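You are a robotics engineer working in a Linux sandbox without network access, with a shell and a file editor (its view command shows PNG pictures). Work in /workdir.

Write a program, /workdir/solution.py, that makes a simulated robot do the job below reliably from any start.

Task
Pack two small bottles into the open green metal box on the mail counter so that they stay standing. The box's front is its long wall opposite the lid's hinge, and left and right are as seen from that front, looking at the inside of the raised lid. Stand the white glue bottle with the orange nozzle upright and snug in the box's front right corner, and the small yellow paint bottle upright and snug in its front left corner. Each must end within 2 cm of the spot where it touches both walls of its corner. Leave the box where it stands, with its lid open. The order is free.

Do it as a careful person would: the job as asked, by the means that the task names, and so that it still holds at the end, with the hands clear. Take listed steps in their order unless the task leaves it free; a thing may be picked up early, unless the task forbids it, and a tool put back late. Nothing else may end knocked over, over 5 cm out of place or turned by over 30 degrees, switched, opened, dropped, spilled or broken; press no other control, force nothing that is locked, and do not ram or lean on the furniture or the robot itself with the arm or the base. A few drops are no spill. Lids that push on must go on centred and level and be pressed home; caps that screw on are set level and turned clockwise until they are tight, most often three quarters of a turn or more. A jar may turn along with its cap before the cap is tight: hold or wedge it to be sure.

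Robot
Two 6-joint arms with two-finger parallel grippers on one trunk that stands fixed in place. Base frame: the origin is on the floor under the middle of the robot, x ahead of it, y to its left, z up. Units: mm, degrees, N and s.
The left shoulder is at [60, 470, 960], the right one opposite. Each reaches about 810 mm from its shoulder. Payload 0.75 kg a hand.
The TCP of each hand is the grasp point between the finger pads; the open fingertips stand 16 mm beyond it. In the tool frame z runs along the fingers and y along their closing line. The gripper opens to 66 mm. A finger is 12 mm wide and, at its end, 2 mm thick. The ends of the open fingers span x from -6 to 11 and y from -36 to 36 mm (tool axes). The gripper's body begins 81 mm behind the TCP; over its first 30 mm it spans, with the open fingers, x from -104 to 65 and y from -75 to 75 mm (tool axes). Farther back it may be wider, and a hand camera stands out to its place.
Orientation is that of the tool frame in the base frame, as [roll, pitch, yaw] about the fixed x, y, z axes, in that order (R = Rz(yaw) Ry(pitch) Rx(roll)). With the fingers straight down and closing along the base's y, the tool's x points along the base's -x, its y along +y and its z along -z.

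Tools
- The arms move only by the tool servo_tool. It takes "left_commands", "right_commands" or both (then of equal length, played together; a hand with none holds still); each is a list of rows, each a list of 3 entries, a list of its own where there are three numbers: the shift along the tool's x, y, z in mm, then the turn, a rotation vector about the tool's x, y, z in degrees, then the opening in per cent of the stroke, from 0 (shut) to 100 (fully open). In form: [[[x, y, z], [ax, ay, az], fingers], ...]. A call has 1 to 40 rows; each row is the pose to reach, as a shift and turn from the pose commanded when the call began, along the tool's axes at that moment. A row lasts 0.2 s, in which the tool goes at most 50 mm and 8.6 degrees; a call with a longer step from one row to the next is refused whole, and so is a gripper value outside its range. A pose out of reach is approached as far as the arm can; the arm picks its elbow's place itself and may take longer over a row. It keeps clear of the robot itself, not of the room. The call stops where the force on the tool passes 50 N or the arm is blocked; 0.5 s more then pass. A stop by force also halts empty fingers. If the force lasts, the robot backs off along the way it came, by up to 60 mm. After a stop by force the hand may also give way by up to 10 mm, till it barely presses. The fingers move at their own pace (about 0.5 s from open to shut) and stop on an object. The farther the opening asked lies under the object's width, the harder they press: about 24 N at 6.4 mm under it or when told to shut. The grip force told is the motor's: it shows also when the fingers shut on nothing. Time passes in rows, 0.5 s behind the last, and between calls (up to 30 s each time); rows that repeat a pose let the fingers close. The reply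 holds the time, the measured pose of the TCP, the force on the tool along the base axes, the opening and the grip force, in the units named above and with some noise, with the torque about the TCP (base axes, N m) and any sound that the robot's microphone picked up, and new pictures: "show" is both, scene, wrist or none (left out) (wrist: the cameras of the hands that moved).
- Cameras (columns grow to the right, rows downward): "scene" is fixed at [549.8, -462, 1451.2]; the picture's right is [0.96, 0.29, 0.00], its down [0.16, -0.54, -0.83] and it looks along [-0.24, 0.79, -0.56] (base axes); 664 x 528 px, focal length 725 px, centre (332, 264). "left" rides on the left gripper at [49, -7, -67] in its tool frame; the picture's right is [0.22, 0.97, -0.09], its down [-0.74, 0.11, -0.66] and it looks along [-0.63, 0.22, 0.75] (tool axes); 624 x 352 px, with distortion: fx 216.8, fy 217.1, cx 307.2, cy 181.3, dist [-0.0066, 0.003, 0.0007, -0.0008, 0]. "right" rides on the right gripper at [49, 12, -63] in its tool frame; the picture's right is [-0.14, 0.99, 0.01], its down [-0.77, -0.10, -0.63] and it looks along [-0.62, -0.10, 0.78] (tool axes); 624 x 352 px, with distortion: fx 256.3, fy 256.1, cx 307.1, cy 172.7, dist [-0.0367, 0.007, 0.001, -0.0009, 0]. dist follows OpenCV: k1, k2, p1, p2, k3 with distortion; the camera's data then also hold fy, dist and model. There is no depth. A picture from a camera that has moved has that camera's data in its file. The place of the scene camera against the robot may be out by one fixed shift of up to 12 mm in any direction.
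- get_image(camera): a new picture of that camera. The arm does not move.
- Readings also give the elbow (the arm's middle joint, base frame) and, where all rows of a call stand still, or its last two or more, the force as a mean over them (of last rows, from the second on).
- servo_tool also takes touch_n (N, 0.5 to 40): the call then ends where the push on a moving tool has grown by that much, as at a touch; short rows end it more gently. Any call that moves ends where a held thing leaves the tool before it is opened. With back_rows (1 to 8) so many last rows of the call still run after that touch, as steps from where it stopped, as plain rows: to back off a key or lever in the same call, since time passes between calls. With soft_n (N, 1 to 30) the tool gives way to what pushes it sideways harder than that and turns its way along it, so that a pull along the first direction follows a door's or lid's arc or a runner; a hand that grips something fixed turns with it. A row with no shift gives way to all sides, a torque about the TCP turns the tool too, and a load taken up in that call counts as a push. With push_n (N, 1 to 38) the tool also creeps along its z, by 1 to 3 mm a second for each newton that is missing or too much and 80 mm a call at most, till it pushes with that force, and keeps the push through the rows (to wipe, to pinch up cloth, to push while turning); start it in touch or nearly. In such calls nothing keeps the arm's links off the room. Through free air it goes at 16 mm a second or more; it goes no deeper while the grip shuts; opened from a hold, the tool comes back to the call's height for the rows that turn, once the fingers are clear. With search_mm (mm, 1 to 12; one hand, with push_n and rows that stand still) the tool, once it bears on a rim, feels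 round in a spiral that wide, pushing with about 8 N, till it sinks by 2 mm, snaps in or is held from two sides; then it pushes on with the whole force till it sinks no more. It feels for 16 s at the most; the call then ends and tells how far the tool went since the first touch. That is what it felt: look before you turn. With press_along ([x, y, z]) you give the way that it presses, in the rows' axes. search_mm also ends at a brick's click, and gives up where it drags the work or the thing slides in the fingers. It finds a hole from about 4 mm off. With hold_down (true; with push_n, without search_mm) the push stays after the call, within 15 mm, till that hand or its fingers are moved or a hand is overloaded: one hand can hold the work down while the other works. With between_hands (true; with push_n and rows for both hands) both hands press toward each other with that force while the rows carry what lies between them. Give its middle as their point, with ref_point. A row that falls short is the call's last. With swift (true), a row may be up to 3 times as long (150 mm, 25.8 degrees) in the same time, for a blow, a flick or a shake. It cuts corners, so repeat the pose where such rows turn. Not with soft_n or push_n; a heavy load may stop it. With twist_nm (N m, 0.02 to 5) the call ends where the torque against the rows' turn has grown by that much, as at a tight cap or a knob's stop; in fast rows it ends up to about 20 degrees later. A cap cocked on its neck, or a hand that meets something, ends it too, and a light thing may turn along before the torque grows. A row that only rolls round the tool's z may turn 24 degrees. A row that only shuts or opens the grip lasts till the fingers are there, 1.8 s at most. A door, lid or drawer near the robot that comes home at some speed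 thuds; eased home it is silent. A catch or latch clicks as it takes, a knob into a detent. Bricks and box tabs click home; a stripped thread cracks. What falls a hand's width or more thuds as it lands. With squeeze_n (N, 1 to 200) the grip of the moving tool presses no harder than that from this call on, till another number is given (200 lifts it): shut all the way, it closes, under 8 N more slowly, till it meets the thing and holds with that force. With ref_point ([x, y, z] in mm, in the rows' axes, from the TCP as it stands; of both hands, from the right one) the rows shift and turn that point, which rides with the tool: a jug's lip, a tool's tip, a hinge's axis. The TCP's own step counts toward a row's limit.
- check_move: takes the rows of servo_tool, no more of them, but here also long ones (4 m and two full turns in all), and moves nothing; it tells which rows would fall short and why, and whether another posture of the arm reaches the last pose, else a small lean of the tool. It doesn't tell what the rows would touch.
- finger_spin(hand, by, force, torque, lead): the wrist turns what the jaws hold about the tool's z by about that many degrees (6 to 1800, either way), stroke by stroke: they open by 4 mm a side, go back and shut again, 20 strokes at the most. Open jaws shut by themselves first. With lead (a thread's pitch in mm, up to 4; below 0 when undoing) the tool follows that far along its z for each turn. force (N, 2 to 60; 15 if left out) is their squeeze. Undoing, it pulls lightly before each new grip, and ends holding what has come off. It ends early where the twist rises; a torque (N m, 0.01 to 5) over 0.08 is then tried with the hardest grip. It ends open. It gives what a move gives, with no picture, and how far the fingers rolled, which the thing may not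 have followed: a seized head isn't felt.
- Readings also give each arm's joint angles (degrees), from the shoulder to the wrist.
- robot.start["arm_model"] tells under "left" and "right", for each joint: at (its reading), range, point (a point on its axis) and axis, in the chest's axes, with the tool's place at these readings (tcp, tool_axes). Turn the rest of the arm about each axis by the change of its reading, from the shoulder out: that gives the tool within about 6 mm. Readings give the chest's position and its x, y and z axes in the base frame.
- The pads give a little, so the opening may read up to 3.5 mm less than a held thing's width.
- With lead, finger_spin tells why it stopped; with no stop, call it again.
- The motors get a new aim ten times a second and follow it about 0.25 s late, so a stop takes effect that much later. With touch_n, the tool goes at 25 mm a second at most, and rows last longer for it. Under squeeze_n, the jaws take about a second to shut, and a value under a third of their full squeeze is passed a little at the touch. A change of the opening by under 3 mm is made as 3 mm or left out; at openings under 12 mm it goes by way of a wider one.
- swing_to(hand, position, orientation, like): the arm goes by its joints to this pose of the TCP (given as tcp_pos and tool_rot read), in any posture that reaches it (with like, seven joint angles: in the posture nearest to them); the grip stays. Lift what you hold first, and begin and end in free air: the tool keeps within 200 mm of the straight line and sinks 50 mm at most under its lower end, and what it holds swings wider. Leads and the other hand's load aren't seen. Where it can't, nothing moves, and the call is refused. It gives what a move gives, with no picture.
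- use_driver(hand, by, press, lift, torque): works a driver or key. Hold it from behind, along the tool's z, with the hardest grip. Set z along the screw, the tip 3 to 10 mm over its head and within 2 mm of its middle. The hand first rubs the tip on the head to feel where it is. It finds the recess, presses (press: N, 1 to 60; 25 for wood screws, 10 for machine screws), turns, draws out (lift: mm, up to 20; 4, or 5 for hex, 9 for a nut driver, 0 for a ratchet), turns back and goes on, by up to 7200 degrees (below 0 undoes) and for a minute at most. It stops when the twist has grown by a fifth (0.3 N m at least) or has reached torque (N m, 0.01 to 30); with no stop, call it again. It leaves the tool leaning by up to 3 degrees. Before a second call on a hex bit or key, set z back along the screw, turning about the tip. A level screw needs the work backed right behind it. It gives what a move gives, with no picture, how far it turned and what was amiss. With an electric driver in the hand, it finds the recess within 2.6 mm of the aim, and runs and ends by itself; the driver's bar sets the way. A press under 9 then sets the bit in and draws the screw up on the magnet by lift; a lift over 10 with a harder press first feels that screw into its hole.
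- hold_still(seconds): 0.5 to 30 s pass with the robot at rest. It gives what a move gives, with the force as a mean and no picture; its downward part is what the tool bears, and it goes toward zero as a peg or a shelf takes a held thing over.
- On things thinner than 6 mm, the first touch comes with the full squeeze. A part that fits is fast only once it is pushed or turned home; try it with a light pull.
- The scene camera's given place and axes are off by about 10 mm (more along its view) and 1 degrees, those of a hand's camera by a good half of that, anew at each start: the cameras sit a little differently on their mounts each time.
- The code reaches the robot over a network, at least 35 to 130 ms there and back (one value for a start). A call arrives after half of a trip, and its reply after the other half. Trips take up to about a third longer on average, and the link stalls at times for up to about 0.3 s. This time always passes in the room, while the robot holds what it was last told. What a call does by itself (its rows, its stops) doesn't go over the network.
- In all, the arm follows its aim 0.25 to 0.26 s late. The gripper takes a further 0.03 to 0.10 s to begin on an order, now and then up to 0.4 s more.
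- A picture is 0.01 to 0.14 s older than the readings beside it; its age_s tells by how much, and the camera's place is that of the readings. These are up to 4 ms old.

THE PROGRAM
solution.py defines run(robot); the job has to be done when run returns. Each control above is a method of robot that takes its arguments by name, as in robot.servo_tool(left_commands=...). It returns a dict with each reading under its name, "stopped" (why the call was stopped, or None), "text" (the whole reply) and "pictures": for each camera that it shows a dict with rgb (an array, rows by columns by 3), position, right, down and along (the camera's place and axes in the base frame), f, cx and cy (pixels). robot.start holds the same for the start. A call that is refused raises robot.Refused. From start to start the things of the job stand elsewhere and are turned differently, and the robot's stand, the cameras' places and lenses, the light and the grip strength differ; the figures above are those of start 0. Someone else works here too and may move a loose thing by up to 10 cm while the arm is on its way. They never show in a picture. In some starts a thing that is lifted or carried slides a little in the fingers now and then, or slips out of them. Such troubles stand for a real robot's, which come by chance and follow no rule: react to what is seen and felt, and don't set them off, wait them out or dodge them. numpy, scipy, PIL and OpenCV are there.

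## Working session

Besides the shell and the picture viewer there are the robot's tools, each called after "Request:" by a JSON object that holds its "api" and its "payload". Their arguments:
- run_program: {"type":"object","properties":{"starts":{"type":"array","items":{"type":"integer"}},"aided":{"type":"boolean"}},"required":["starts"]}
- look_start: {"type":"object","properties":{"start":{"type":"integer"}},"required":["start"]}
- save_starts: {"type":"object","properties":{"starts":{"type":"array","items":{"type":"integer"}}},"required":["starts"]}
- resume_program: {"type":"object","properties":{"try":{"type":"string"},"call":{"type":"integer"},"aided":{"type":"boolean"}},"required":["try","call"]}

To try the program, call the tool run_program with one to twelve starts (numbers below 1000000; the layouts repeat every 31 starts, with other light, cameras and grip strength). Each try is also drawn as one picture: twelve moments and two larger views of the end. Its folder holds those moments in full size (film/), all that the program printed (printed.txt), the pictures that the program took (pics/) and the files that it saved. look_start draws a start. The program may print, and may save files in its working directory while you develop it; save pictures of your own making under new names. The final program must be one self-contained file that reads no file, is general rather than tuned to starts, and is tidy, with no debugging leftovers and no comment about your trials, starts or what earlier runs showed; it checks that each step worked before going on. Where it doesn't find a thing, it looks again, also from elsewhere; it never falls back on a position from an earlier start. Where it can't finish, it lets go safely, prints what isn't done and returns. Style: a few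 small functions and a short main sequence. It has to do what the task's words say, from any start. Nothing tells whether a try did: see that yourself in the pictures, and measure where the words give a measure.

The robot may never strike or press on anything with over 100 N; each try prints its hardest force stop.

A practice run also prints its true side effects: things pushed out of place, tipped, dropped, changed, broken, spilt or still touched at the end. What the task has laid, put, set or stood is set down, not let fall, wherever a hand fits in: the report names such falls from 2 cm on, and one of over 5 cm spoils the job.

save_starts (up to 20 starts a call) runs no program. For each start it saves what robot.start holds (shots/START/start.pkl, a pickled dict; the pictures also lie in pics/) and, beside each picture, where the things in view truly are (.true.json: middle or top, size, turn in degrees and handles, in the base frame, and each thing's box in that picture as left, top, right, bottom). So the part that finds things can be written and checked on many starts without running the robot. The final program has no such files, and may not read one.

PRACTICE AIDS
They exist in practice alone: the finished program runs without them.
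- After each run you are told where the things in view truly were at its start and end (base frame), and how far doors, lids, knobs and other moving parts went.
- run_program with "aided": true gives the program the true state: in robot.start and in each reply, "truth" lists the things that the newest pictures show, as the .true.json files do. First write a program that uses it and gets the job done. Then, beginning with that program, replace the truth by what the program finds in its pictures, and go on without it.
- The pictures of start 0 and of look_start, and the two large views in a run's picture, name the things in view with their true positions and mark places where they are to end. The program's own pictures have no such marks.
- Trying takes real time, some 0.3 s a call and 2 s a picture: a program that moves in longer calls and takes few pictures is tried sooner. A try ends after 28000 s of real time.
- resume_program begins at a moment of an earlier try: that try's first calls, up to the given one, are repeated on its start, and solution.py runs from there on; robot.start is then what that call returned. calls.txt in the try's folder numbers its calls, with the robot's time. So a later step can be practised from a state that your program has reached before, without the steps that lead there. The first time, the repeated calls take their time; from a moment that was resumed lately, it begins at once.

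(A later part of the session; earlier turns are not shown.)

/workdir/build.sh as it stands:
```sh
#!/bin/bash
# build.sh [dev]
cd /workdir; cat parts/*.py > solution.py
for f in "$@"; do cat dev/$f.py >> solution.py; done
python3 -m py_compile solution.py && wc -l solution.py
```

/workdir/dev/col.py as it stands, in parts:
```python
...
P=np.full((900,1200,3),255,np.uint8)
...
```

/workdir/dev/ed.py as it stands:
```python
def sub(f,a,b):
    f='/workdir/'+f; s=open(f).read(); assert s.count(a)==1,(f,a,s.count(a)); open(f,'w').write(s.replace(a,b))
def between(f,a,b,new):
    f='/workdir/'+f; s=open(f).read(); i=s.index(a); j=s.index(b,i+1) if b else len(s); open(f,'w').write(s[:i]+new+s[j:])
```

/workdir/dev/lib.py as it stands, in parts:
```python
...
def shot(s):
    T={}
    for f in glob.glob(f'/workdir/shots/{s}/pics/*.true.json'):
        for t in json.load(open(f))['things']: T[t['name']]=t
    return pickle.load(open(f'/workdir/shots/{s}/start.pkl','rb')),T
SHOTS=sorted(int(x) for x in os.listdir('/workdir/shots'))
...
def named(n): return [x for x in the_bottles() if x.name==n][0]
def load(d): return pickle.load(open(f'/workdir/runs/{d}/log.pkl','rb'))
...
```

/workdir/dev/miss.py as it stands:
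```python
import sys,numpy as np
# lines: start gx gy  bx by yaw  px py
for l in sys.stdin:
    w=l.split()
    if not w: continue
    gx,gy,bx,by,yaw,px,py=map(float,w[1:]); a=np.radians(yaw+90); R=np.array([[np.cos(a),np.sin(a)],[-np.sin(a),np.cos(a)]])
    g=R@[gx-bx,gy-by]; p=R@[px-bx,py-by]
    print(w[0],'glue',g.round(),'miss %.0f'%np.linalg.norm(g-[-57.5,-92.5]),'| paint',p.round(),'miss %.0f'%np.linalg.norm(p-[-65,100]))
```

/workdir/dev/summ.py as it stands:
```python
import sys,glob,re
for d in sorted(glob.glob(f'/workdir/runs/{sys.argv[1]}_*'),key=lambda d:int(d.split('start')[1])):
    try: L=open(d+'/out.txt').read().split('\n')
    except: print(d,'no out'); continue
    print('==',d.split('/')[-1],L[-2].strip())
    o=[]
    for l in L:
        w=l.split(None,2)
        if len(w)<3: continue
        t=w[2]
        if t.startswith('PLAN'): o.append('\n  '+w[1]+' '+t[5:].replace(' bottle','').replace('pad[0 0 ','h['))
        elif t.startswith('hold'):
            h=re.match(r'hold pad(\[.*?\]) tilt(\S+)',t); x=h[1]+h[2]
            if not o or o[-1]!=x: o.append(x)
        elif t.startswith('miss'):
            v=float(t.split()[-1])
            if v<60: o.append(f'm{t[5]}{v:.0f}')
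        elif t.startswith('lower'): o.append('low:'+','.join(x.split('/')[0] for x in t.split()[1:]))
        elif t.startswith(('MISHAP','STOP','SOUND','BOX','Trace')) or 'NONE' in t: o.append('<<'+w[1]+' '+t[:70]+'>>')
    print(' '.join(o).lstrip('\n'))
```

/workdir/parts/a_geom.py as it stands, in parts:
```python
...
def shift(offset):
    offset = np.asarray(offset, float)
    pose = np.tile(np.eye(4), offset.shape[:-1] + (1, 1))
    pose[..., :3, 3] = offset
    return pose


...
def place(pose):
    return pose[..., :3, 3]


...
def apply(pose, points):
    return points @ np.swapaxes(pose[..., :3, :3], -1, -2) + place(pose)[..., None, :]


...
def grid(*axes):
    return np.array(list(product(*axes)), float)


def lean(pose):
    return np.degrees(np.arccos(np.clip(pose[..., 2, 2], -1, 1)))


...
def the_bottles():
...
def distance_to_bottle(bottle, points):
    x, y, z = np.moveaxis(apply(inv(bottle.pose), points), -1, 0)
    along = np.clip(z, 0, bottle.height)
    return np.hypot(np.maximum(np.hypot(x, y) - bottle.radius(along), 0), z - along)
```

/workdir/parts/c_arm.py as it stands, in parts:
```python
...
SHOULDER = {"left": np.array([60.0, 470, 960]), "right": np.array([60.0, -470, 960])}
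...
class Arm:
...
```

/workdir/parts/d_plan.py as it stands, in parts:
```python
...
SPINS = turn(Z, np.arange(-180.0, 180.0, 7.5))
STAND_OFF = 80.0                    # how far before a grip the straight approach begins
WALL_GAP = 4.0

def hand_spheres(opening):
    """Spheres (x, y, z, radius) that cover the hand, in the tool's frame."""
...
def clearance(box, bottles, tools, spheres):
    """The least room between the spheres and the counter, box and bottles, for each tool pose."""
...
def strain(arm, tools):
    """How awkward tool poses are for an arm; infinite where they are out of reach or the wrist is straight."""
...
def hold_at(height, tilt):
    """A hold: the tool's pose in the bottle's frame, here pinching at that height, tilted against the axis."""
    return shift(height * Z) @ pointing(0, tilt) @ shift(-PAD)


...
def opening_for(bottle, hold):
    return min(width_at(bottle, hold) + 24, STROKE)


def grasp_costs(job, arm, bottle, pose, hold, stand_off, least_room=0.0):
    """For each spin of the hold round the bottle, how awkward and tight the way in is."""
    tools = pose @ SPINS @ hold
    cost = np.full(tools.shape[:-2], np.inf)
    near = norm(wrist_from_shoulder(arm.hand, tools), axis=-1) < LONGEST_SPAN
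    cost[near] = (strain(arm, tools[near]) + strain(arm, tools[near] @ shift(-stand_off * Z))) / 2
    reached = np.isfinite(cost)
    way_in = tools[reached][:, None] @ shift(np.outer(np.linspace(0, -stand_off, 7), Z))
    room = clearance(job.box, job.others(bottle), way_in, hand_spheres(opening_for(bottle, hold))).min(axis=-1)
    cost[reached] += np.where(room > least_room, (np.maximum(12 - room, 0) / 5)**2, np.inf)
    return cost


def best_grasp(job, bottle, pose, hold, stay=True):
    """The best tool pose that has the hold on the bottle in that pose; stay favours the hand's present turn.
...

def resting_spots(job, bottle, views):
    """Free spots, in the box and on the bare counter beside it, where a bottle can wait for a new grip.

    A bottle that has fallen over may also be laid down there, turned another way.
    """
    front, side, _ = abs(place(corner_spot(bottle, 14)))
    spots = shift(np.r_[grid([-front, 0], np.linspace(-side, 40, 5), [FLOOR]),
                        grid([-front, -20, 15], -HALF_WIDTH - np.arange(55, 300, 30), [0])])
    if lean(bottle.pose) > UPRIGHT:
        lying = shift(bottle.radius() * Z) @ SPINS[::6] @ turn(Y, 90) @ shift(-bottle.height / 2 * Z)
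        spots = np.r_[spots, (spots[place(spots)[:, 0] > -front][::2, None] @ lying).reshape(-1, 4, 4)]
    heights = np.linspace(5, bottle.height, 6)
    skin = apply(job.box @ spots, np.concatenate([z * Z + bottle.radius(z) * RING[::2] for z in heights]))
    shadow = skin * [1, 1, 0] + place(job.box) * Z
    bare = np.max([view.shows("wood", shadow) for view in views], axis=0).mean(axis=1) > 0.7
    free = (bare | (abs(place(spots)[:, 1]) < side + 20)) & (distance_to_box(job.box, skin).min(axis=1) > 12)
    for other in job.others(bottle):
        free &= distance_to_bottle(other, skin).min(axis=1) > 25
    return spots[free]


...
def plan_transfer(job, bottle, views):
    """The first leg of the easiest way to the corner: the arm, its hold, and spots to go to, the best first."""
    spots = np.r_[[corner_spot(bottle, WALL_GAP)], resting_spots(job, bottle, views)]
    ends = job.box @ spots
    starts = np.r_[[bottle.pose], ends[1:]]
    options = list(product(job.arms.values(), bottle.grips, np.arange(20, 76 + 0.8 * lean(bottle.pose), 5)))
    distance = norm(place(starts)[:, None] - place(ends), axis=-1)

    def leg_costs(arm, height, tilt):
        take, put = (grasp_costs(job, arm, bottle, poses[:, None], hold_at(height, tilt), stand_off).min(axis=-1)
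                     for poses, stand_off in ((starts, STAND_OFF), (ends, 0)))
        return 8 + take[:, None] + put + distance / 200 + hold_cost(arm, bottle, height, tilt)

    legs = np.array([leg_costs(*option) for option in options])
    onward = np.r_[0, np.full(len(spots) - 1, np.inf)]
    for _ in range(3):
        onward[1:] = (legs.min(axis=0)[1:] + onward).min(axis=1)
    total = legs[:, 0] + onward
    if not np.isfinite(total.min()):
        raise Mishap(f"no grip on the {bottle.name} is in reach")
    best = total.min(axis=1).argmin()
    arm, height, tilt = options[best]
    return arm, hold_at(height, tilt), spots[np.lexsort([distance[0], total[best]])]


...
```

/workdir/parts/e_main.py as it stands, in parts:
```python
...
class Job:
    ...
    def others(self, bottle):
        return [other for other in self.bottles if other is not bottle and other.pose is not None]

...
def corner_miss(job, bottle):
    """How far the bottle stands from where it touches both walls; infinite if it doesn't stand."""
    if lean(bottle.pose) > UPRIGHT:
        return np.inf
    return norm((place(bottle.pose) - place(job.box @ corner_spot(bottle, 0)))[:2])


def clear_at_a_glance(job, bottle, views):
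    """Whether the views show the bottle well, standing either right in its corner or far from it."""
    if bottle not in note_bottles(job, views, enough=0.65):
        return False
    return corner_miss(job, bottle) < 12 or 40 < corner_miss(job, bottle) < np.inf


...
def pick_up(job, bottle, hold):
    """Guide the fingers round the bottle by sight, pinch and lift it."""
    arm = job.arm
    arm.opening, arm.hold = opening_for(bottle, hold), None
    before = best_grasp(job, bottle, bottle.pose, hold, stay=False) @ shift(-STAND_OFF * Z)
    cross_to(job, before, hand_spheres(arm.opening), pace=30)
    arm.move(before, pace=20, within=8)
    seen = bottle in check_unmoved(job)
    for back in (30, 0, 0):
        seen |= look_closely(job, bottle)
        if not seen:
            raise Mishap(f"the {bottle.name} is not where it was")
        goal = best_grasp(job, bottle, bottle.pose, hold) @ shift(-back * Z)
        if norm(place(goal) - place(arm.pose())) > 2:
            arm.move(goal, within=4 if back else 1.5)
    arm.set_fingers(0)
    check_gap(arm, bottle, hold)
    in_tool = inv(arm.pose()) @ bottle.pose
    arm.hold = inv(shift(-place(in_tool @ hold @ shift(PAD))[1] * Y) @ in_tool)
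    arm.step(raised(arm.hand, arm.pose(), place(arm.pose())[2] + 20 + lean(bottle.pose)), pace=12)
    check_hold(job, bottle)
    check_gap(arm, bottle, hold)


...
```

View /workdir/dev/v.png

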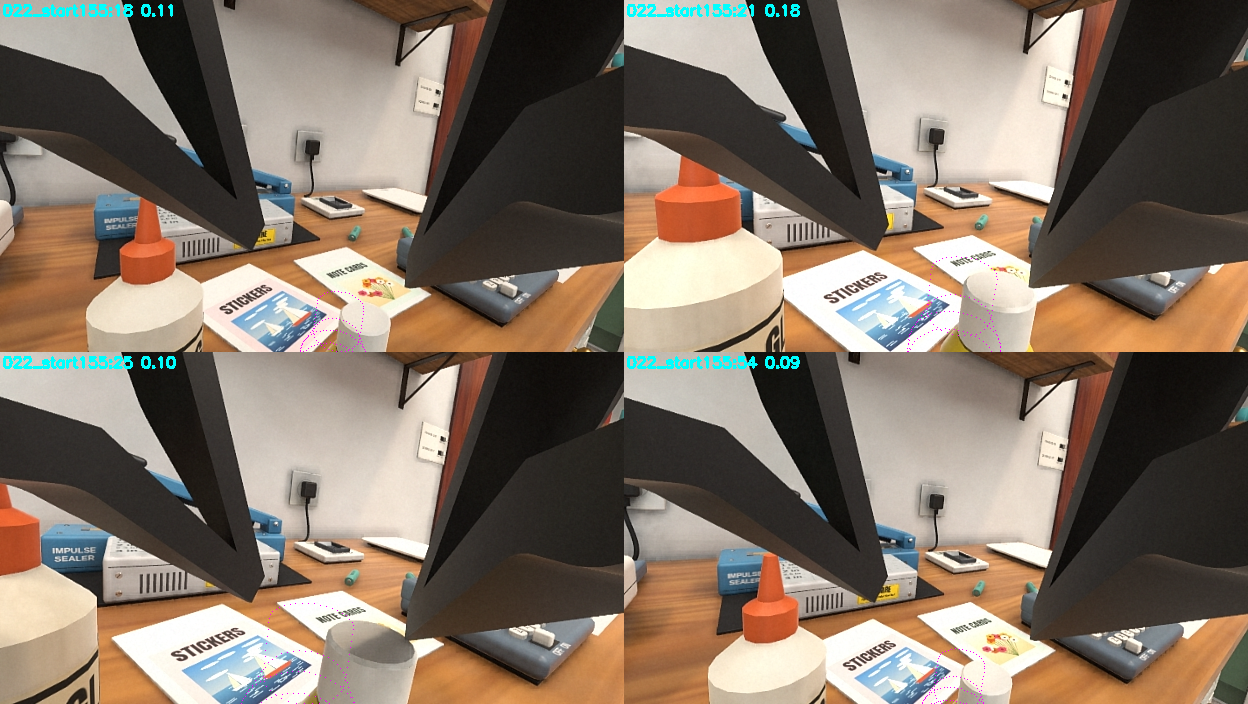

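```bash
cd /workdir/dev && cat > t_mount.py <<'EOF'
from lib import *
class R: pass
rows=[]
for s in SHOTS:
    st,T=shot(s); r=R(); r.start=st
    o=[s]
    for h in SHOULDER:
        a=Arm(r,h); p=st['pictures'][h]; P=shift(p['position']); P[:3,:3]=np.transpose([p['right'],p['down'],p['along']])
        m=inv(a.pose())@P
        edge=m[:3,:3]@[0,-p['cy']/p['f'],1]
        o+=[np.degrees(np.arctan2(edge[0],edge[2])),p['f'],*place(m)[[0,2]]]
    rows.append(o)
rows=np.array(rows)
for i,n in ((1,'left'),(5,'right')):
    print(n,'edge angle pct',np.percentile(rows[:,i],[0,2,5,10,25,50,75,100]),'f',np.percentile(rows[:,i+1],[0,50,100]),'x',np.percentile(rows[:,i+2],[0,50,100]),'z',np.percentile(rows[:,i+3],[0,50,100]))
# first looks in runs
out=[]
for d in sorted(glob.glob('/workdir/runs/0[12][0-9]_*')):
    try: L=pickle.load(open(d+'/log.pkl','rb'))
    except Exception: continue
    prev=None
    for e in L:
        if 'spread' in e and list(e['spread'])==[8,8,5,3,3,6] and prev!=[8,8,5,3,3,6] and e['before'] is not None:
            pic,pose=e['views'][0]; m=inv(e['tool'])@pose; edge=m[:3,:3]@[0,-pic['cy']/pic['f'],1]
            b=named(e['name']); q=apply(inv(pose)@e['before'],np.array([b.mark*Z]))[0]
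            out.append((round(e['score'],2),d[-12:],e['n'],e['name'][:5],round(lean(e['before'])),round(np.degrees(np.arctan2(edge[0],edge[2]))),'markrow',round(pic['f']*q[1]/q[2]+pic['cy'])))
        prev=list(e.get('spread',[]))
out.sort()
print(len(out))
for o in out[:36]: print(*o)
print(np.percentile([o[-1] for o in out if o[3]=='paint' and o[4]<14],[0,5,10,25,50,75,100]))
EOF
python3 t_mount.py
```

```text
left edge angle pct [-8.  -6.4 -6.1 -5.6 -3.4 -0.5  1.8  7.9] f [202.6 247.4 308.6] x [43.2 48.7 58. ] z [-68.3 -65.  -61.5]
right edge angle pct [-7.9 -7.1 -6.  -4.9 -3.2 -0.5  1.9  7.3] f [204.4 246.3 277.5] x [46.5 51.5 58.2] z [-68.  -64.7 -61. ]
229
0.05 015_start132 23 paint 0 -5 markrow 36
0.09 022_start155 54 paint 0 -8 markrow -10
0.11 022_start155 18 paint 0 -8 markrow -4
0.14 020_start140 134 paint 90 -8 markrow 22
0.26 020_start140 146 paint 89 -8 markrow 28
0.31 020_start140 95 paint 91 -8 markrow 14
0.32 022_start164 49 paint 89 -3 markrow 70
0.39 020_start140 68 paint 90 -8 markrow 23
0.4 015_start129 74 paint 0 -7 markrow 8
0.42 015_start129 347 glue  89 -7 markrow 91
0.47 020_start140 203 paint 89 -8 markrow 25
0.48 015_start129 320 glue  88 -7 markrow 86
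0.5 016_start129 27 glue  89 4 markrow 126
0.52 010_start116 47 paint 89 1 markrow 38
0.55 015_start129 184 glue  90 -7 markrow 91
0.55 022_start157 23 paint 0 -5 markrow 14
0.57 010_start116 126 paint 0 -9 markrow 30
0.57 015_start129 168 glue  90 -7 markrow 87
0.58 015_start129 268 glue  90 4 markrow 129
0.58 020_start140 159 paint 89 -8 markrow 78
0.59 010_start113 84 paint 91 -7 markrow 27
0.6 010_start118 111 paint 88 -2 markrow 55
0.6 011_start128 57 paint 0 -5 markrow 22
0.61 011_start126 21 paint 0 -4 markrow 36
0.61 015_start129 149 glue  90 -7 markrow 87
0.62 010_start114 88 paint 89 -4 markrow 32
0.62 010_start118 101 paint 89 -2 markrow 47
0.62 021_start150 230 glue  89 -6 markrow 74
0.63 010_start116 191 glue  91 1 markrow 125
0.64 010_start116 257 glue  91 1 markrow 122
0.64 010_start118 89 paint 88 -2 markrow 54
0.65 010_start116 215 glue  90 1 markrow 126
0.65 010_start116 238 glue  90 1 markrow 129
0.65 010_start116 277 glue  90 1 markrow 125
0.65 010_start116 318 glue  90 1 markrow 126
0.65 010_start116 397 glue  90 1 markrow 129
[-10.   27.1  31.4  43.2  54.5  73.5 109. ]
```

```bash
cd /workdir && cp -r parts old/parts5
cat > dev/z.py <<'EOF'
from ed import *
A,B,C,D,M=['parts/'+x+'.py' for x in ('a_geom','b_vision','c_arm','d_plan','e_main')]
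sub(D,'''STAND_OFF = 80.0                    # how far before a grip the straight approach begins
''','''STAND_OFF, CLOSE_UP = 80.0, 30.0    # how far before a grip the hand stops to look
''')
sub(D,'''def resting_spots(job, bottle, views):''','''def approach_start(job, bottle, grasp):
    """Where the way to a grasp begins: under its line if there is room, for the camera sees more from there."""
    ways = grasp @ shift(np.linspace(grid([30, 20, 10, 0], [0], [-STAND_OFF]), -CLOSE_UP * Z, 6))
    room = clearance(job.box, job.others(bottle), ways, hand_spheres(job.arm.opening)).min(axis=0)
    return ways[0, np.minimum(room, 25).argmax()]


def resting_spots(job, bottle, views):''')
sub(D,'''def grasp_costs(job''','''def has_room(bottle, hold):
    """Whether the open hand and its camera keep off the bottle itself."""
    spheres = hand_spheres(opening_for(bottle, hold))
    return (distance_to_bottle(bottle, apply(bottle.pose @ hold, spheres[:, :3])) > spheres[:, 3]).all()


def grasp_costs(job''')
sub(D,'''    options = list(product(job.arms.values(), bottle.grips, np.arange(20, 76 + 0.8 * lean(bottle.pose), 5)))
''','''    holds = product(bottle.grips, np.arange(20, 76 + 0.8 * lean(bottle.pose), 5))
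    options = [(arm, *hold) for hold in holds if has_room(bottle, hold_at(*hold)) for arm in job.arms.values()]
''')
sub(M,'''    before = best_grasp(job, bottle, bottle.pose, hold, stay=False) @ shift(-STAND_OFF * Z)
''','''    before = approach_start(job, bottle, best_grasp(job, bottle, bottle.pose, hold, stay=False))
''')
sub(M,'for back in (30, 0, 0):','for back in (CLOSE_UP, 0, 0):')
sub(M,'''    return corner_miss(job, bottle) < 12 or 40 < corner_miss(job, bottle) < np.inf
''','''    miss = corner_miss(job, bottle)
    return miss < 12 or 40 < miss < np.inf
''')
EOF
cd dev && python3 z.py; cat > t_room.py <<'EOF'
from lib import *
for b in the_bottles():
    b.pose=np.eye(4)
    for h in b.grips:
        o=[]
        for t in range(20,150,5):
            hold=hold_at(h,t); s=hand_spheres(opening_for(b,hold)); o.append(f'{t}:{(distance_to_bottle(b, apply(b.pose @ hold, s[:, :3])) - s[:, 3]).min():.0f}')
        print(b.name,h,*o)
EOF
python3 t_room.py; cat t_plan.py; cd .. && ./build.sh spy
```

```text
paint bottle 89.5 20:12 25:12 30:12 35:12 40:12 45:12 50:12 55:12 60:12 65:12 70:12 75:12 80:13 85:13 90:13 95:13 100:13 105:12 110:12 115:12 120:12 125:8 130:1 135:-6 140:-11 145:-11
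paint bottle 56 20:12 25:12 30:12 35:12 40:12 45:12 50:12 55:12 60:12 65:12 70:12 75:12 80:12 85:13 90:13 95:12 100:12 105:12 110:12 115:12 120:12 125:12 130:12 135:12 140:12 145:12
paint bottle 22 20:6 25:7 30:10 35:12 40:12 45:12 50:12 55:12 60:12 65:12 70:12 75:12 80:12 85:13 90:13 95:12 100:12 105:12 110:12 115:12 120:12 125:12 130:12 135:12 140:12 145:12
glue bottle 108 20:12 25:12 30:12 35:12 40:12 45:12 50:12 55:12 60:12 65:12 70:12 75:12 80:13 85:13 90:13 95:13 100:13 105:12 110:10 115:7 120:4 125:-1 130:-8 135:-14 140:-15 145:-15
glue bottle 66 20:7 25:7 30:7 35:7 40:7 45:7 50:7 55:7 60:7 65:7 70:7 75:7 80:7 85:7 90:8 95:7 100:7 105:7 110:7 115:7 120:7 125:7 130:7 135:7 140:7 145:7
glue bottle 25 20:-12 25:-3 30:-3 35:-4 40:-4 45:1 50:7 55:7 60:7 65:7 70:7 75:7 80:7 85:7 90:8 95:7 100:7 105:7 110:7 115:7 120:7 125:7 130:7 135:7 140:7 145:7
from lib import *
class R: start={}
class V:
    def shows(s,c,p): return np.ones(p.shape[:-1])
for s in SHOTS:
    d,T=shot(s)
    if not T or (s>30 and s!=46): continue
    job=Job(R); job.box=tbox(T); print(s,place(job.box).round(),end=' ')
    if any(TN[b.name] not in T for b in job.bottles): print(); continue
    for b in job.bottles: b.pose=shift(np.array(T[TN[b.name]]['centre'])-b.height/2*Z)
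    v=View(d['pictures']['scene']); v.pose=job.box@inv(find_box(v,box_guesses(v,860)[:6],[20,20,20,1,1,6]))@v.pose
    for b in job.bottles[::int(sys.argv[1])]:
        for k in range(3):
            t0=time.time()
            try: h,hold,spot=plan_transfer(job,b,[v]); spot=spot[0]
            except Mishap: print('FAIL',end=' '); break
            c=[grasp_costs(job,h,b,p,hold,o) for p,o in ((b.pose,STAND_OFF),(job.box@spot,0))]; h=h.hand; q=[joints_for(h,(p@SPINS@hold)[k.argmin()]) for p,k in zip((b.pose,job.box@spot),c)]; q0=joints_for(h,tool_for(h,q[0])@shift(-STAND_OFF*Z))
            print(f'| {b.name[0]}{h[0]} h{place(hold@shift(PAD))[2]:.0f} t{180-lean(hold):.0f} tw{q0[3]:.0f},{q[1][3]:.0f} s{max(norm(wrist_from_shoulder(h,tool_for(h,x))) for x in q):.0f} p{q0[4]:.0f},{q[1][4]:.0f}',end=' '); b.pose=job.box@spot
            if corner_miss(job,b)<10: break
            print(place(spot)[:2].astype(int),end='')
    print()
print(time.time()-t0)
1157 solution.py
```

```bash
cd /workdir && cat > dev/z.py <<'EOF'
from ed import *
A,B,C,D,M=['parts/'+x+'.py' for x in ('a_geom','b_vision','c_arm','d_plan','e_main')]
sub(D,'''    room = clearance(job.box, job.others(bottle), ways, hand''','''    ways = ways[:, np.isfinite(strain(job.arm, ways[0]))]
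    room = clearance(job.box, job.others(bottle), ways, hand''')
EOF
cd dev && python3 z.py; cd .. && ./build.sh spy
```

```text
1158 solution.py
```

Request:
{"api": "run_program", "payload": {"starts": [155,129,140,116,150,132]}}

```text
start 155: the program ran to its end; ended at 122 s after 86 calls; force stops 0; side effects: none; picture: runs/023_start155/film.png
truly, at the start (base frame, mm): glue bottle middle [570.0, 72.0, 926.0], turned 0.0 degrees; cash box inside top [516.0, 300.0, 859.0], turned -83.0 degrees; acrylic paint bottle middle [503.0, -16.0, 905.0], turned -46.0 degrees; cash box middle [516.0, 300.0, 891.0], turned -83.0 degrees; cash box lid middle [628.0, 313.0, 1009.0], turned to 105.0 degrees (shut 0.0, open 105.0); tape roll middle [534.0, 548.0, 868.0], turned -39.0 degrees; label maker switch middle [548.0, -258.0, 888.0], slid to 0.0 (shut 0.0, open 16.0); label maker Z key middle [565.0, -252.0, 883.0], slid to -0.0 (shut 0.0, open 3.0); label maker A key middle [584.0, -244.0, 883.0], slid to -0.0 (shut 0.0, open 3.0); label maker X key middle [567.0, -269.0, 883.0], slid to -0.0 (shut 0.0, open 3.0); sticker pack middle [656.0, -16.0, 857.0], turned -63.0 degrees; label maker Q key middle [603.0, -235.0, 883.0], slid to -0.0 (shut 0.0, open 3.0); label maker S key middle [586.0, -261.0, 883.0], slid to -0.0 (shut 0.0, open 3.0); label maker C key middle [569.0, -287.0, 883.0], slid to -0.0 (shut 0.0, open 3.0); label maker W key middle [606.0, -253.0, 883.0], slid to -0.0 (shut 0.0, open 3.0); label maker D key middle [589.0, -278.0, 883.0], slid to -0.0 (shut 0.0, open 3.0)
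truly, at the end (base frame, mm): glue bottle middle [477.0, 204.0, 929.0], turned 9.0 degrees; cash box inside top [515.0, 300.0, 859.0], turned -83.0 degrees; acrylic paint bottle middle [441.0, 385.0, 908.0], turned -8.0 degrees; tape roll middle [534.0, 548.0, 868.0], turned -39.0 degrees; cash box middle [515.0, 300.0, 891.0], turned -83.0 degrees; label maker print key middle [580.0, -397.0, 883.0], slid to -0.0 (shut 0.0, open 3.0); label maker clear key middle [578.0, -378.0, 883.0], slid to -0.0 (shut 0.0, open 3.0); cash box lid middle [628.0, 313.0, 1009.0], turned to 105.0 degrees (shut 0.0, open 105.0); label maker M key middle [578.0, -356.0, 883.0], slid to -0.0 (shut 0.0, open 3.0)
truly, parts that move: cash box lid turns from 0 (shut) to 105 (open) degrees: 105 at the start, 105 to 105 on the way, 105 at the end; label maker switch slides from 0 (shut) to 16 (open) mm: 0 at the start, 0 to 0 on the way, 0 at the end; label maker Z key slides from 0 (shut) to 3 (open) mm: -0 at the start, -0 to -0 on the way, -0 at the end; label maker A key slides from 0 (shut) to 3 (open) mm: -0 at the start, -0 to -0 on the way, -0 at the end; label maker X key slides from 0 (shut) to 3 (open) mm: -0 at the start, -0 to -0 on the way, -0 at the end; label maker Q key slides from 0 (shut) to 3 (open) mm: -0 at the start, -0 to -0 on the way, -0 at the end; label maker S key slides from 0 (shut) to 3 (open) mm: -0 at the start, -0 to -0 on the way, -0 at the end; label maker C key slides from 0 (shut) to 3 (open) mm: -0 at the start, -0 to -0 on the way, -0 at the end

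start 129: the program ran to its end; ended at 225 s after 165 calls; force stops 0; side effects: none; picture: runs/023_start129/film.png
truly, at the start (base frame, mm): glue bottle middle [590.0, 24.0, 921.0], turned -97.0 degrees; cash box inside top [539.0, 235.0, 854.0], turned -87.0 degrees; acrylic paint bottle middle [549.0, -88.0, 900.0], turned 134.0 degrees; invoice middle [636.0, -631.0, 852.0], its own corners [[535.0, -775.0, 852.0], [750.0, -766.0, 852.0], [738.0, -487.0, 852.0], [522.0, -497.0, 852.0]], 100% lying open; cash box middle [539.0, 235.0, 886.0], turned -87.0 degrees; label maker clear key middle [580.0, -446.0, 879.0], slid to -0.0 (shut 0.0, open 3.0); label maker L key middle [602.0, -454.0, 879.0], slid to -0.0 (shut 0.0, open 3.0); label maker P key middle [622.0, -466.0, 879.0], slid to -0.0 (shut 0.0, open 3.0); label maker M key middle [583.0, -424.0, 879.0], slid to -0.0 (shut 0.0, open 3.0); label maker K key middle [603.0, -436.0, 879.0], slid to -0.0 (shut 0.0, open 3.0); label maker O key middle [622.0, -448.0, 879.0], slid to -0.0 (shut 0.0, open 3.0); label maker N key middle [584.0, -406.0, 879.0], slid to -0.0 (shut 0.0, open 3.0); cash box lid middle [653.0, 240.0, 1005.0], turned to 105.0 degrees (shut 0.0, open 105.0); label maker J key middle [603.0, -419.0, 879.0], slid to -0.0 (shut 0.0, open 3.0); label maker I key middle [623.0, -431.0, 879.0], slid to -0.0 (shut 0.0, open 3.0); label maker B key middle [584.0, -389.0, 879.0], slid to -0.0 (shut 0.0, open 3.0)
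truly, at the end (base frame, mm): glue bottle middle [493.0, 141.0, 924.0], turned -98.0 degrees; acrylic paint bottle middle [476.0, 326.0, 903.0], turned 170.0 degrees; outgoing parcel middle [527.0, 685.0, 896.0], turned -83.0 degrees; tape roll middle [523.0, 447.0, 863.0], turned -82.0 degrees; label maker print key middle [579.0, -465.0, 879.0], slid to -0.0 (shut 0.0, open 3.0); label maker clear key middle [580.0, -446.0, 879.0], slid to -0.0 (shut 0.0, open 3.0); label maker M key middle [583.0, -424.0, 879.0], slid to -0.0 (shut 0.0, open 3.0); label maker N key middle [584.0, -406.0, 879.0], slid to -0.0 (shut 0.0, open 3.0); label maker L key middle [602.0, -454.0, 879.0], slid to -0.0 (shut 0.0, open 3.0); label maker B key middle [584.0, -389.0, 879.0], slid to -0.0 (shut 0.0, open 3.0); label maker K key middle [603.0, -436.0, 879.0], slid to -0.0 (shut 0.0, open 3.0); label maker J key middle [603.0, -419.0, 879.0], slid to -0.0 (shut 0.0, open 3.0); label maker V key middle [585.0, -371.0, 879.0], slid to -0.0 (shut 0.0, open 3.0); label maker P key middle [622.0, -466.0, 879.0], slid to -0.0 (shut 0.0, open 3.0)
truly, parts that move: label maker clear key slides from 0 (shut) to 3 (open) mm: -0 at the start, -0 to -0 on the way, -0 at the end; label maker L key slides from 0 (shut) to 3 (open) mm: -0 at the start, -0 to -0 on the way, -0 at the end; label maker P key slides from 0 (shut) to 3 (open) mm: -0 at the start, -0 to -0 on the way, -0 at the end; label maker M key slides from 0 (shut) to 3 (open) mm: -0 at the start, -0 to -0 on the way, -0 at the end; label maker K key slides from 0 (shut) to 3 (open) mm: -0 at the start, -0 to -0 on the way, -0 at the end; label maker O key slides from 0 (shut) to 3 (open) mm: -0 at the start, -0 to -0 on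 the way, -0 at the end; label maker N key slides from 0 (shut) to 3 (open) mm: -0 at the start, -0 to -0 on the way, -0 at the end; cash box lid turns from 0 (shut) to 105 (open) degrees: 105 at the start, 105 to 105 on the way, 105 at the end
Setback with the glue bottle: the glue bottle has left the fingers

start 140: the program ran to its end; ended at 229 s after 159 calls; force stops 0; side effects: none; picture: runs/023_start140/film.png
truly, at the start (base frame, mm): glue bottle middle [593.0, -90.0, 920.0], turned -84.0 degrees; cash box inside top [603.0, 139.0, 853.0], turned -95.0 degrees; acrylic paint bottle middle [571.0, -166.0, 899.0], turned -49.0 degrees; cash box middle [603.0, 139.0, 885.0], turned -95.0 degrees; cash box lid middle [716.0, 129.0, 1004.0], turned to 105.0 degrees (shut 0.0, open 105.0); tape roll middle [626.0, 336.0, 862.0], turned 121.0 degrees; label maker switch middle [546.0, -408.0, 882.0], slid to 0.0 (shut 0.0, open 16.0)
truly, at the end (base frame, mm): glue bottle middle [541.0, 60.0, 923.0], turned -77.0 degrees; cash box inside top [603.0, 139.0, 853.0], turned -95.0 degrees; acrylic paint bottle middle [555.0, 237.0, 902.0], turned -13.0 degrees; label maker print key middle [531.0, -550.0, 877.0], slid to -0.0 (shut 0.0, open 3.0); label maker clear key middle [535.0, -532.0, 877.0], slid to -0.0 (shut 0.0, open 3.0); label maker L key middle [556.0, -543.0, 877.0], slid to -0.0 (shut 0.0, open 3.0); label maker switch middle [546.0, -408.0, 882.0], slid to 0.0 (shut 0.0, open 16.0); label maker C key middle [557.0, -442.0, 877.0], slid to -0.0 (shut 0.0, open 3.0); label maker P key middle [573.0, -559.0, 877.0], slid to -0.0 (shut 0.0, open 3.0); label maker O key middle [577.0, -541.0, 877.0], slid to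 -0.0 (shut 0.0, open 3.0); label maker F key middle [574.0, -458.0, 877.0], slid to -0.0 (shut 0.0, open 3.0); label maker Z key middle [564.0, -408.0, 877.0], slid to -0.0 (shut 0.0, open 3.0); label maker D key middle [578.0, -440.0, 877.0], slid to -0.0 (shut 0.0, open 3.0); label maker R key middle [595.0, -456.0, 877.0], slid to -0.0 (shut 0.0, open 3.0); label maker A key middle [585.0, -406.0, 877.0], slid to -0.0 (shut 0.0, open 3.0); label maker E key middle [599.0, -439.0, 877.0], slid to -0.0 (shut 0.0, open 3.0)
truly, parts that move: cash box lid turns from 0 (shut) to 105 (open) degrees: 105 at the start, 105 to 105 on the way, 105 at the end; label maker switch slides from 0 (shut) to 16 (open) mm: 0 at the start, 0 to 0 on the way, 0 at the end; label maker print key slides from 0 (shut) to 3 (open) mm: -0 at the start, -0 to -0 on the way, -0 at the end; label maker clear key slides from 0 (shut) to 3 (open) mm: -0 at the start, -0 to -0 on the way, -0 at the end; label maker B key slides from 0 (shut) to 3 (open) mm: -0 at the start, -0 to -0 on the way, -0 at the end; label maker H key slides from 0 (shut) to 3 (open) mm: -0 at the start, -0 to -0 on the way, -0 at the end; label maker C key slides from 0 (shut) to 3 (open) mm: -0 at the start, -0 to -0 on the way, -0 at the end; label maker I key slides from 0 (shut) to 3 (open) mm: -0 at the start, -0 to -0 on the way, -0 at the end

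start 116: the program ran to its end; ended at 198 s after 143 calls; force stops 0; side effects: none; picture: runs/023_start116/film.png
truly, at the start (base frame, mm): glue bottle middle [633.0, 4.0, 925.0], turned -158.0 degrees; cash box inside top [584.0, 225.0, 857.0], turned -87.0 degrees; acrylic paint bottle middle [576.0, -101.0, 904.0], turned -117.0 degrees; cash box middle [584.0, 225.0, 890.0], turned -87.0 degrees; cash box lid middle [697.0, 232.0, 1008.0], turned to 105.0 degrees (shut 0.0, open 105.0); label maker switch middle [622.0, -308.0, 887.0], slid to 0.0 (shut 0.0, open 16.0)
truly, at the end (base frame, mm): glue bottle middle [544.0, 134.0, 928.0], turned -151.0 degrees; cash box inside top [584.0, 225.0, 857.0], turned -87.0 degrees; acrylic paint bottle middle [519.0, 316.0, 907.0], turned -84.0 degrees; outgoing parcel middle [565.0, 675.0, 925.0], turned -83.0 degrees; tape roll middle [545.0, 498.0, 867.0], turned -61.0 degrees
truly, parts that move: cash box lid turns from 0 (shut) to 105 (open) degrees: 105 at the start, 105 to 105 on the way, 105 at the end; label maker switch slides from 0 (shut) to 16 (open) mm: 0 at the start, 0 to 0 on the way, 0 at the end; label maker A key slides from 0 (shut) to 3 (open) mm: -0 at the start, -0 to -0 on the way, -0 at the end; label maker Q key slides from 0 (shut) to 3 (open) mm: -0 at the start, -0 to -0 on the way, -0 at the end; label maker W key slides from 0 (shut) to 3 (open) mm: -0 at the start, -0 to -0 on the way, -0 at the end; sealer arm turns from 0 (shut) to 16 (open) degrees: -0 at the start, -0 to -0 on the way, -0 at the end; laminator switch slides from 0 (shut) to 16 (open) mm: 0 at the start, 0 to 0 on the way, 0 at the end; label maker Z key slides from 0 (shut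) to 3 (open) mm: -0 at the start, -0 to -0 on the way, -0 at the end

start 150: the program ran to its end; ended at 245 s after 178 calls; force stops 0; side effects: none; picture: runs/023_start150/film.png
truly, at the start (base frame, mm): 
truly, at the end (base frame, mm): glue bottle middle [525.0, 94.0, 924.0], turned -59.0 degrees; cash box inside top [579.0, 176.0, 854.0], turned -91.0 degrees; acrylic paint bottle middle [522.0, 267.0, 903.0], turned 112.0 degrees; outgoing parcel middle [596.0, 625.0, 896.0], turned -87.0 degrees; label maker switch middle [570.0, -383.0, 883.0], slid to 0.0 (shut 0.0, open 16.0)
truly, parts that move: label maker Q key slides from 0 (shut) to 3 (open) mm: -0 at the start, -0 to -0 on the way, -0 at the end; label maker M key slides from 0 (shut) to 3 (open) mm: -0 at the start, -0 to -0 on the way, -0 at the end; label maker N key slides from 0 (shut) to 3 (open) mm: -0 at the start, -0 to -0 on the way, -0 at the end; label maker L key slides from 0 (shut) to 3 (open) mm: -0 at the start, -0 to -0 on the way, -0 at the end; label maker K key slides from 0 (shut) to 3 (open) mm: -0 at the start, -0 to -0 on the way, -0 at the end; label maker J key slides from 0 (shut) to 3 (open) mm: -0 at the start, -0 to -0 on the way, -0 at the end; label maker P key slides from 0 (shut) to 3 (open) mm: -0 at the start, -0 to -0 on the way, -0 at the end; label maker O key slides from 0 (shut) to 3 (open) mm: -0 at the start, -0 to -0 on the way, -0 at the end
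Setback with the paint bottle: the paint bottle has left the fingers

start 132: the program ran to its end; ended at 188 s after 140 calls; force stops 0; side effects: none; picture: runs/023_start132/film.png
truly, at the start (base frame, mm): glue bottle middle [600.0, 37.0, 929.0], turned -167.0 degrees; cash box inside top [552.0, 235.0, 862.0], turned -83.0 degrees; acrylic paint bottle middle [570.0, -59.0, 908.0], turned 91.0 degrees; cash box middle [552.0, 235.0, 894.0], turned -83.0 degrees; cash box lid middle [664.0, 249.0, 1013.0], turned to 105.0 degrees (shut 0.0, open 105.0); tape roll middle [531.0, 498.0, 871.0], turned -96.0 degrees
truly, at the end (base frame, mm): glue bottle middle [512.0, 138.0, 932.0], turned -169.0 degrees; cash box inside top [552.0, 235.0, 862.0], turned -83.0 degrees; acrylic paint bottle middle [485.0, 322.0, 911.0], turned 119.0 degrees; outgoing parcel middle [506.0, 683.0, 904.0], turned -79.0 degrees; tape roll middle [531.0, 498.0, 871.0], turned -96.0 degrees; label maker print key middle [618.0, -436.0, 886.0], slid to -0.0 (shut 0.0, open 3.0)
truly, parts that move: cash box lid turns from 0 (shut) to 105 (open) degrees: 105 at the start, 105 to 105 on the way, 105 at the end; label maker switch slides from 0 (shut) to 16 (open) mm: 0 at the start, 0 to 0 on the way, 0 at the end; laminator switch slides from 0 (shut) to 16 (open) mm: 0 at the start, 0 to 0 on the way, 0 at the end; sealer arm turns from 0 (shut) to 16 (open) degrees: -0 at the start, -0 to -0 on the way, -0 at the end; label maker print key slides from 0 (shut) to 3 (open) mm: -0 at the start, -0 to -0 on the way, -0 at the end; label maker M key slides from 0 (shut) to 3 (open) mm: -0 at the start, -0 to -0 on the way, -0 at the end; label maker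 Z key slides from 0 (shut) to 3 (open) mm: -0 at the start, -0 to -0 on the way, -0 at the end; label maker A key slides from 0 (shut) to 3 (open) mm: -0 at the start, -0 to -0 on the way, -0 at the end
```

```bash
cd /workdir; python3 dev/miss.py <<'EOF'
155 477 204 515 300 -83 441 385
129 493 141 539 235 -87 476 326
140 541 60 603 139 -95 555 237
116 544 134 584 225 -87 519 316
150 525 94 579 176 -91 522 267
132 512 138 552 235 -83 485 322
EOF
python3 dev/summ.py 023 | cut -c1-230; cd dev; python3 t_mount.py | grep 023_
```

```text
155 glue [-49. -91.] miss 8 | paint [-63.  93.] miss 7
129 glue [-51. -91.] miss 7 | paint [-58.  94.] miss 9
140 glue [-55. -84.] miss 9 | paint [-56.  93.] miss 11
116 glue [-45. -89.] miss 13 | paint [-60.  94.] miss 8
150 glue [-53. -83.] miss 11 | paint [-59.  90.] miss 12
132 glue [-52. -91.] miss 6 | paint [-56.  95.] miss 11
== 023_start116 198.0 c143 end cpu 42
  c10 paint right h[90] tilt50 to [-51 -205 0] [-1 -1 88]49 low:,2.2,0.3 
  c52 paint left h[90] tilt40 to [-61 96 2] [1 -1 93]40 [1 -1 93]39 low:,4.6,0.3 mp6 mp6 
  c98 glue left h[108] tilt55 to [-52 -88 2] [1 -1 110]55 low:,1.7,0.4,0.1 <<c133 see paint NONE 0.56 2>> mg10 mg10 <<c135 see paint NONE 0.57 2>> mp6 mg11 mg11
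== 023_start129 224.8 c165 end cpu 57
  c10 paint right h[90] tilt40 to [-51 -235 0] [-1 -1 88]39 low:,4.1,-0.2 
  c50 paint left h[90] tilt35 to [-61 96 2] [-2 2 92]33 [-2 1 92]33 [-2 2 92]33 low:,5.6,0.3 mp9 mp9 
  c88 glue left h[108] tilt45 to [-52 -88 2] [3 -3 118]44 <<c104 STOP stopped in row 6 (left hand): the held thing left the tool; the c>> <<c104 MISHAP in carry stopped in row 6 (left hand): the held thing left the >> <<c104 MISHA
  c113 glue left h[108] tilt45 to [-52 -88 2] [-0 -0 107]45 [0 -0 107]45 low:,0.4,0.4,-0.2 <<c155 see paint NONE 0.44 2>> mg8 mg8 <<c157 see paint NONE 0.45 2>> mp8 mg11 mg11
== 023_start132 187.7 c140 end cpu 42
  c10 paint right h[90] tilt45 to [-51 -205 0] [-0 -0 90]45 [0 -0 90]44 low:,1.4,-0.1,0.0 
  c58 paint left h[90] tilt35 to [-61 96 2] [-0 0 93]34 [-0 -0 93]34 [-0 0 93]34 low:,5.2,-0.1 mp11 mp11 
  c97 glue left h[108] tilt45 to [-52 -88 2] [0 -0 112]44 [1 -1 112]44 [1 -1 112]45 [1 -1 112]44 low:,2.8,0.2 mg5 mg5 mp9 mp9 mg5 mg5
== 023_start140 228.6 c159 end cpu 48
<<c8 see paint NONE 0.00 1>> <<c10 see paint NONE 0.00 2>> <<c14 see paint NONE 0.00 2>> <<c18 see paint NONE 0.00 2>> <<c22 see paint NONE 0.00 2>> 
  c31 paint right h[90] tilt40 to [-51 -175 0] [1 1 90]40 [2 1 94]40 low:,2.5,0.1 
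  c69 paint left h[90] tilt45 to [-61 96 2] [0 -0 90]45 low:,4.2,0.5 mp9 mp9 
  c112 glue right h[108] tilt55 to [-52 -88 2] [-0 0 107]55 [0 0 107]55 [-0 -0 107]55 low:,5.6,0.3 mg3 mg3 mp9 mp9 mg3 mg3
== 023_start150 244.9 c178 end cpu 55
  c10 paint right h[90] tilt40 to [-51 -175 0] [2 1 93]41 <<c37 STOP stopped in row 6 (right hand): the held thing left the tool; the >> <<c37 MISHAP in carry stopped in row 6 (right hand): the held thing left the>> <<c37 MISHAP i
  c46 paint right h[90] tilt40 to [-51 -175 0] [1 0 90]40 low:,2.5,0.3 
  c86 paint left h[90] tilt40 to [-61 96 2] [-1 1 89]40 [-1 1 88]40 low:,3.5,2.0,0.3 mp7 mp7 
  c127 glue right h[108] tilt60 to [-52 -88 2] [-1 -1 107]60 [-1 -1 107]61 low:,3.6,1.8 mg12 mg12 mp8 mp8 mg8 mg8
== 023_start155 122.4 c86 end cpu 29
  c10 paint left h[90] tilt40 to [-61 96 2] [-2 1 91]36 low:,5.3,0.3 mp8 mp8 
  c47 glue left h[108] tilt40 to [-52 -88 2] [-0 0 107]40 [-1 0 107]40 low:,1.8,0.5,0.2 mg5 mg5 mp8 mp8 mg5 mg5
```

```bash
cd /workdir && awk '{n=substr($2,2)+0} n>=88 && n<=113' runs/023_start129/out.txt | grep -v "see paint"| cut -c1-160; echo; grep -h -B4 "STOP.*left the tool" runs/0[12]*/out.txt | grep -E "hold pad" | cut -c1-60 | head -50; echo; grep -h "hold pad" runs/02*/out.txt | awk '{print int($9)}' | sort -n | uniq -c
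```

```text
 116.8 c88    see glue  [43 -214 2] L1 2.11 2 
 116.8 c88 miss glue bottle 159.1
 116.8 c88 miss glue bottle 159.1
 116.8 c88 PLAN glue bottle left pad[0 0 108] tilt45 to [-52 -88 2]
 128.4 c93    see glue  [43 -214 2] L1 2.43 2 
 128.4 c94    see glue  [41 -215 8] L0 1.22 1 
 134.4 c97    see glue  [42 -216 8] L1 1.21 1 
 136.4 c99    see glue  [42 -217 8] L1 1.16 1 
 139.0 c101   fingers 0 gap 23.2 at [44 -214 116] q [-39 -34 37 1 44 -4]
 140.6 c103    see glue  [42 -208 8] L1 1.09 1 
 140.6 c103   hold pad[3 -3 118] tilt44 gap 23.0 off [-0.7 -0.9 1.5 1.7 -2.9 -0.2]
 143.3 c104 STOP stopped in row 6 (left hand): the held thing left the tool; the commanded pose is now the measured one
 143.3 c104 MISHAP in carry stopped in row 6 (left hand): the held thing left the tool; the commanded pose is now the measured one
 143.3 c104 MISHAP in check_hold the glue bottle has left the fingers
 146.1 c106   fingers 44 gap 44.2 at [39 -207 185] q [-39 -39 35 1 47 -4]
 148.7 c109    see glue  [46 -200 0] L0 1.96 2 
 148.7 c109 miss glue bottle 149.2
 153.5 c113    see glue  [44 -203 2] L0 3.47 2 
 153.5 c113 miss glue bottle 150.3
 153.5 c113 PLAN glue bottle left pad[0 0 108] tilt45 to [-52 -88 2]

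  42.5 c32   hold pad[1 0 90] tilt45 gap 22.7 off [-0.6 -0.4
  44.4 c34   hold pad[-0 -0 91] tilt33 gap 21.5 off [1.2 -1.
  40.6 c30   hold pad[0 0 90] tilt41 gap 22.8 off [0.3 1.8 -
 195.0 c132   hold pad[-0 -0 107] tilt45 gap 23.2 off [-1.0 
  55.3 c40   hold pad[1 0 92] tilt49 gap 22.8 off [-0.6 -1.5
 159.4 c110   hold pad[0 -0 90] tilt44 gap 22.8 off [-0.5 1.
 198.3 c137   hold pad[1 -0 88] tilt45 gap 22.8 off [-0.5 2.
 260.3 c187   hold pad[1 -1 127] tilt40 gap 10.1 off [-0.5 0
 179.0 c121   hold pad[1 0 109] tilt50 gap 23.0 off [1.4 1.8
 219.6 c157   hold pad[-0 -0 108] tilt51 gap 23.2 off [1.1 -
 184.6 c129   hold pad[-0 -0 107] tilt61 gap 23.0 off [-0.3 
  45.8 c31   hold pad[-0 -0 91] tilt44 gap 22.8 off [-0.3 -0
 140.6 c103   hold pad[3 -3 118] tilt44 gap 23.0 off [-0.7 -
  47.3 c35   hold pad[2 1 93] tilt41 gap 22.1 off [-1.3 -3.0

      1 9
      1 10
     26 21
    248 22
    116 23
      1 24
      3 31
      1 32
```

```bash
cd /workdir && cat dev/moved.py && ./build.sh spy moved
```

```text
# ---- dev: believe once per bottle that it stands elsewhere, and that the fixed camera misses the box
_rng=None; _moved=set(); _tr=transfer
def transfer(job,bottle,views):
    global _rng
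    if _rng is None: _rng=np.random.default_rng(int(abs(place(job.box)).sum()*10))
    if bottle.name not in _moved:
        _moved.add(bottle.name)
        for k in range(100):
            d=turn(Z,_rng.uniform(0,360))[:3,0]*_rng.uniform(20,100); P=shift(d)@bottle.pose; q=place(inv(job.box)@P)
            if -55<q[0]<45 and q[1]<-165 and all(norm(place(o.pose)-place(P))>60 for o in job.others(bottle)): break
        _p('MISHAP fake move',_r(d)); bottle.pose=P
    return _tr(job,bottle,views)
_fbx=find_box; _cnt=[0]
def find_box(view,guesses,spread,enough=70):
    _cnt[0]+=1; r=_fbx(view,guesses,spread,enough)
    if _cnt[0]==1 and int(place(r)[0]*10)%2: _p('BOX hidden on purpose'); return None
    return r
1177 solution.py
```

```bash
cd /workdir && sed -i 's/ and int(place(r)\[0\]\*10)%2//' dev/moved.py && ./build.sh spy moved
```

```text
1177 solution.py
```

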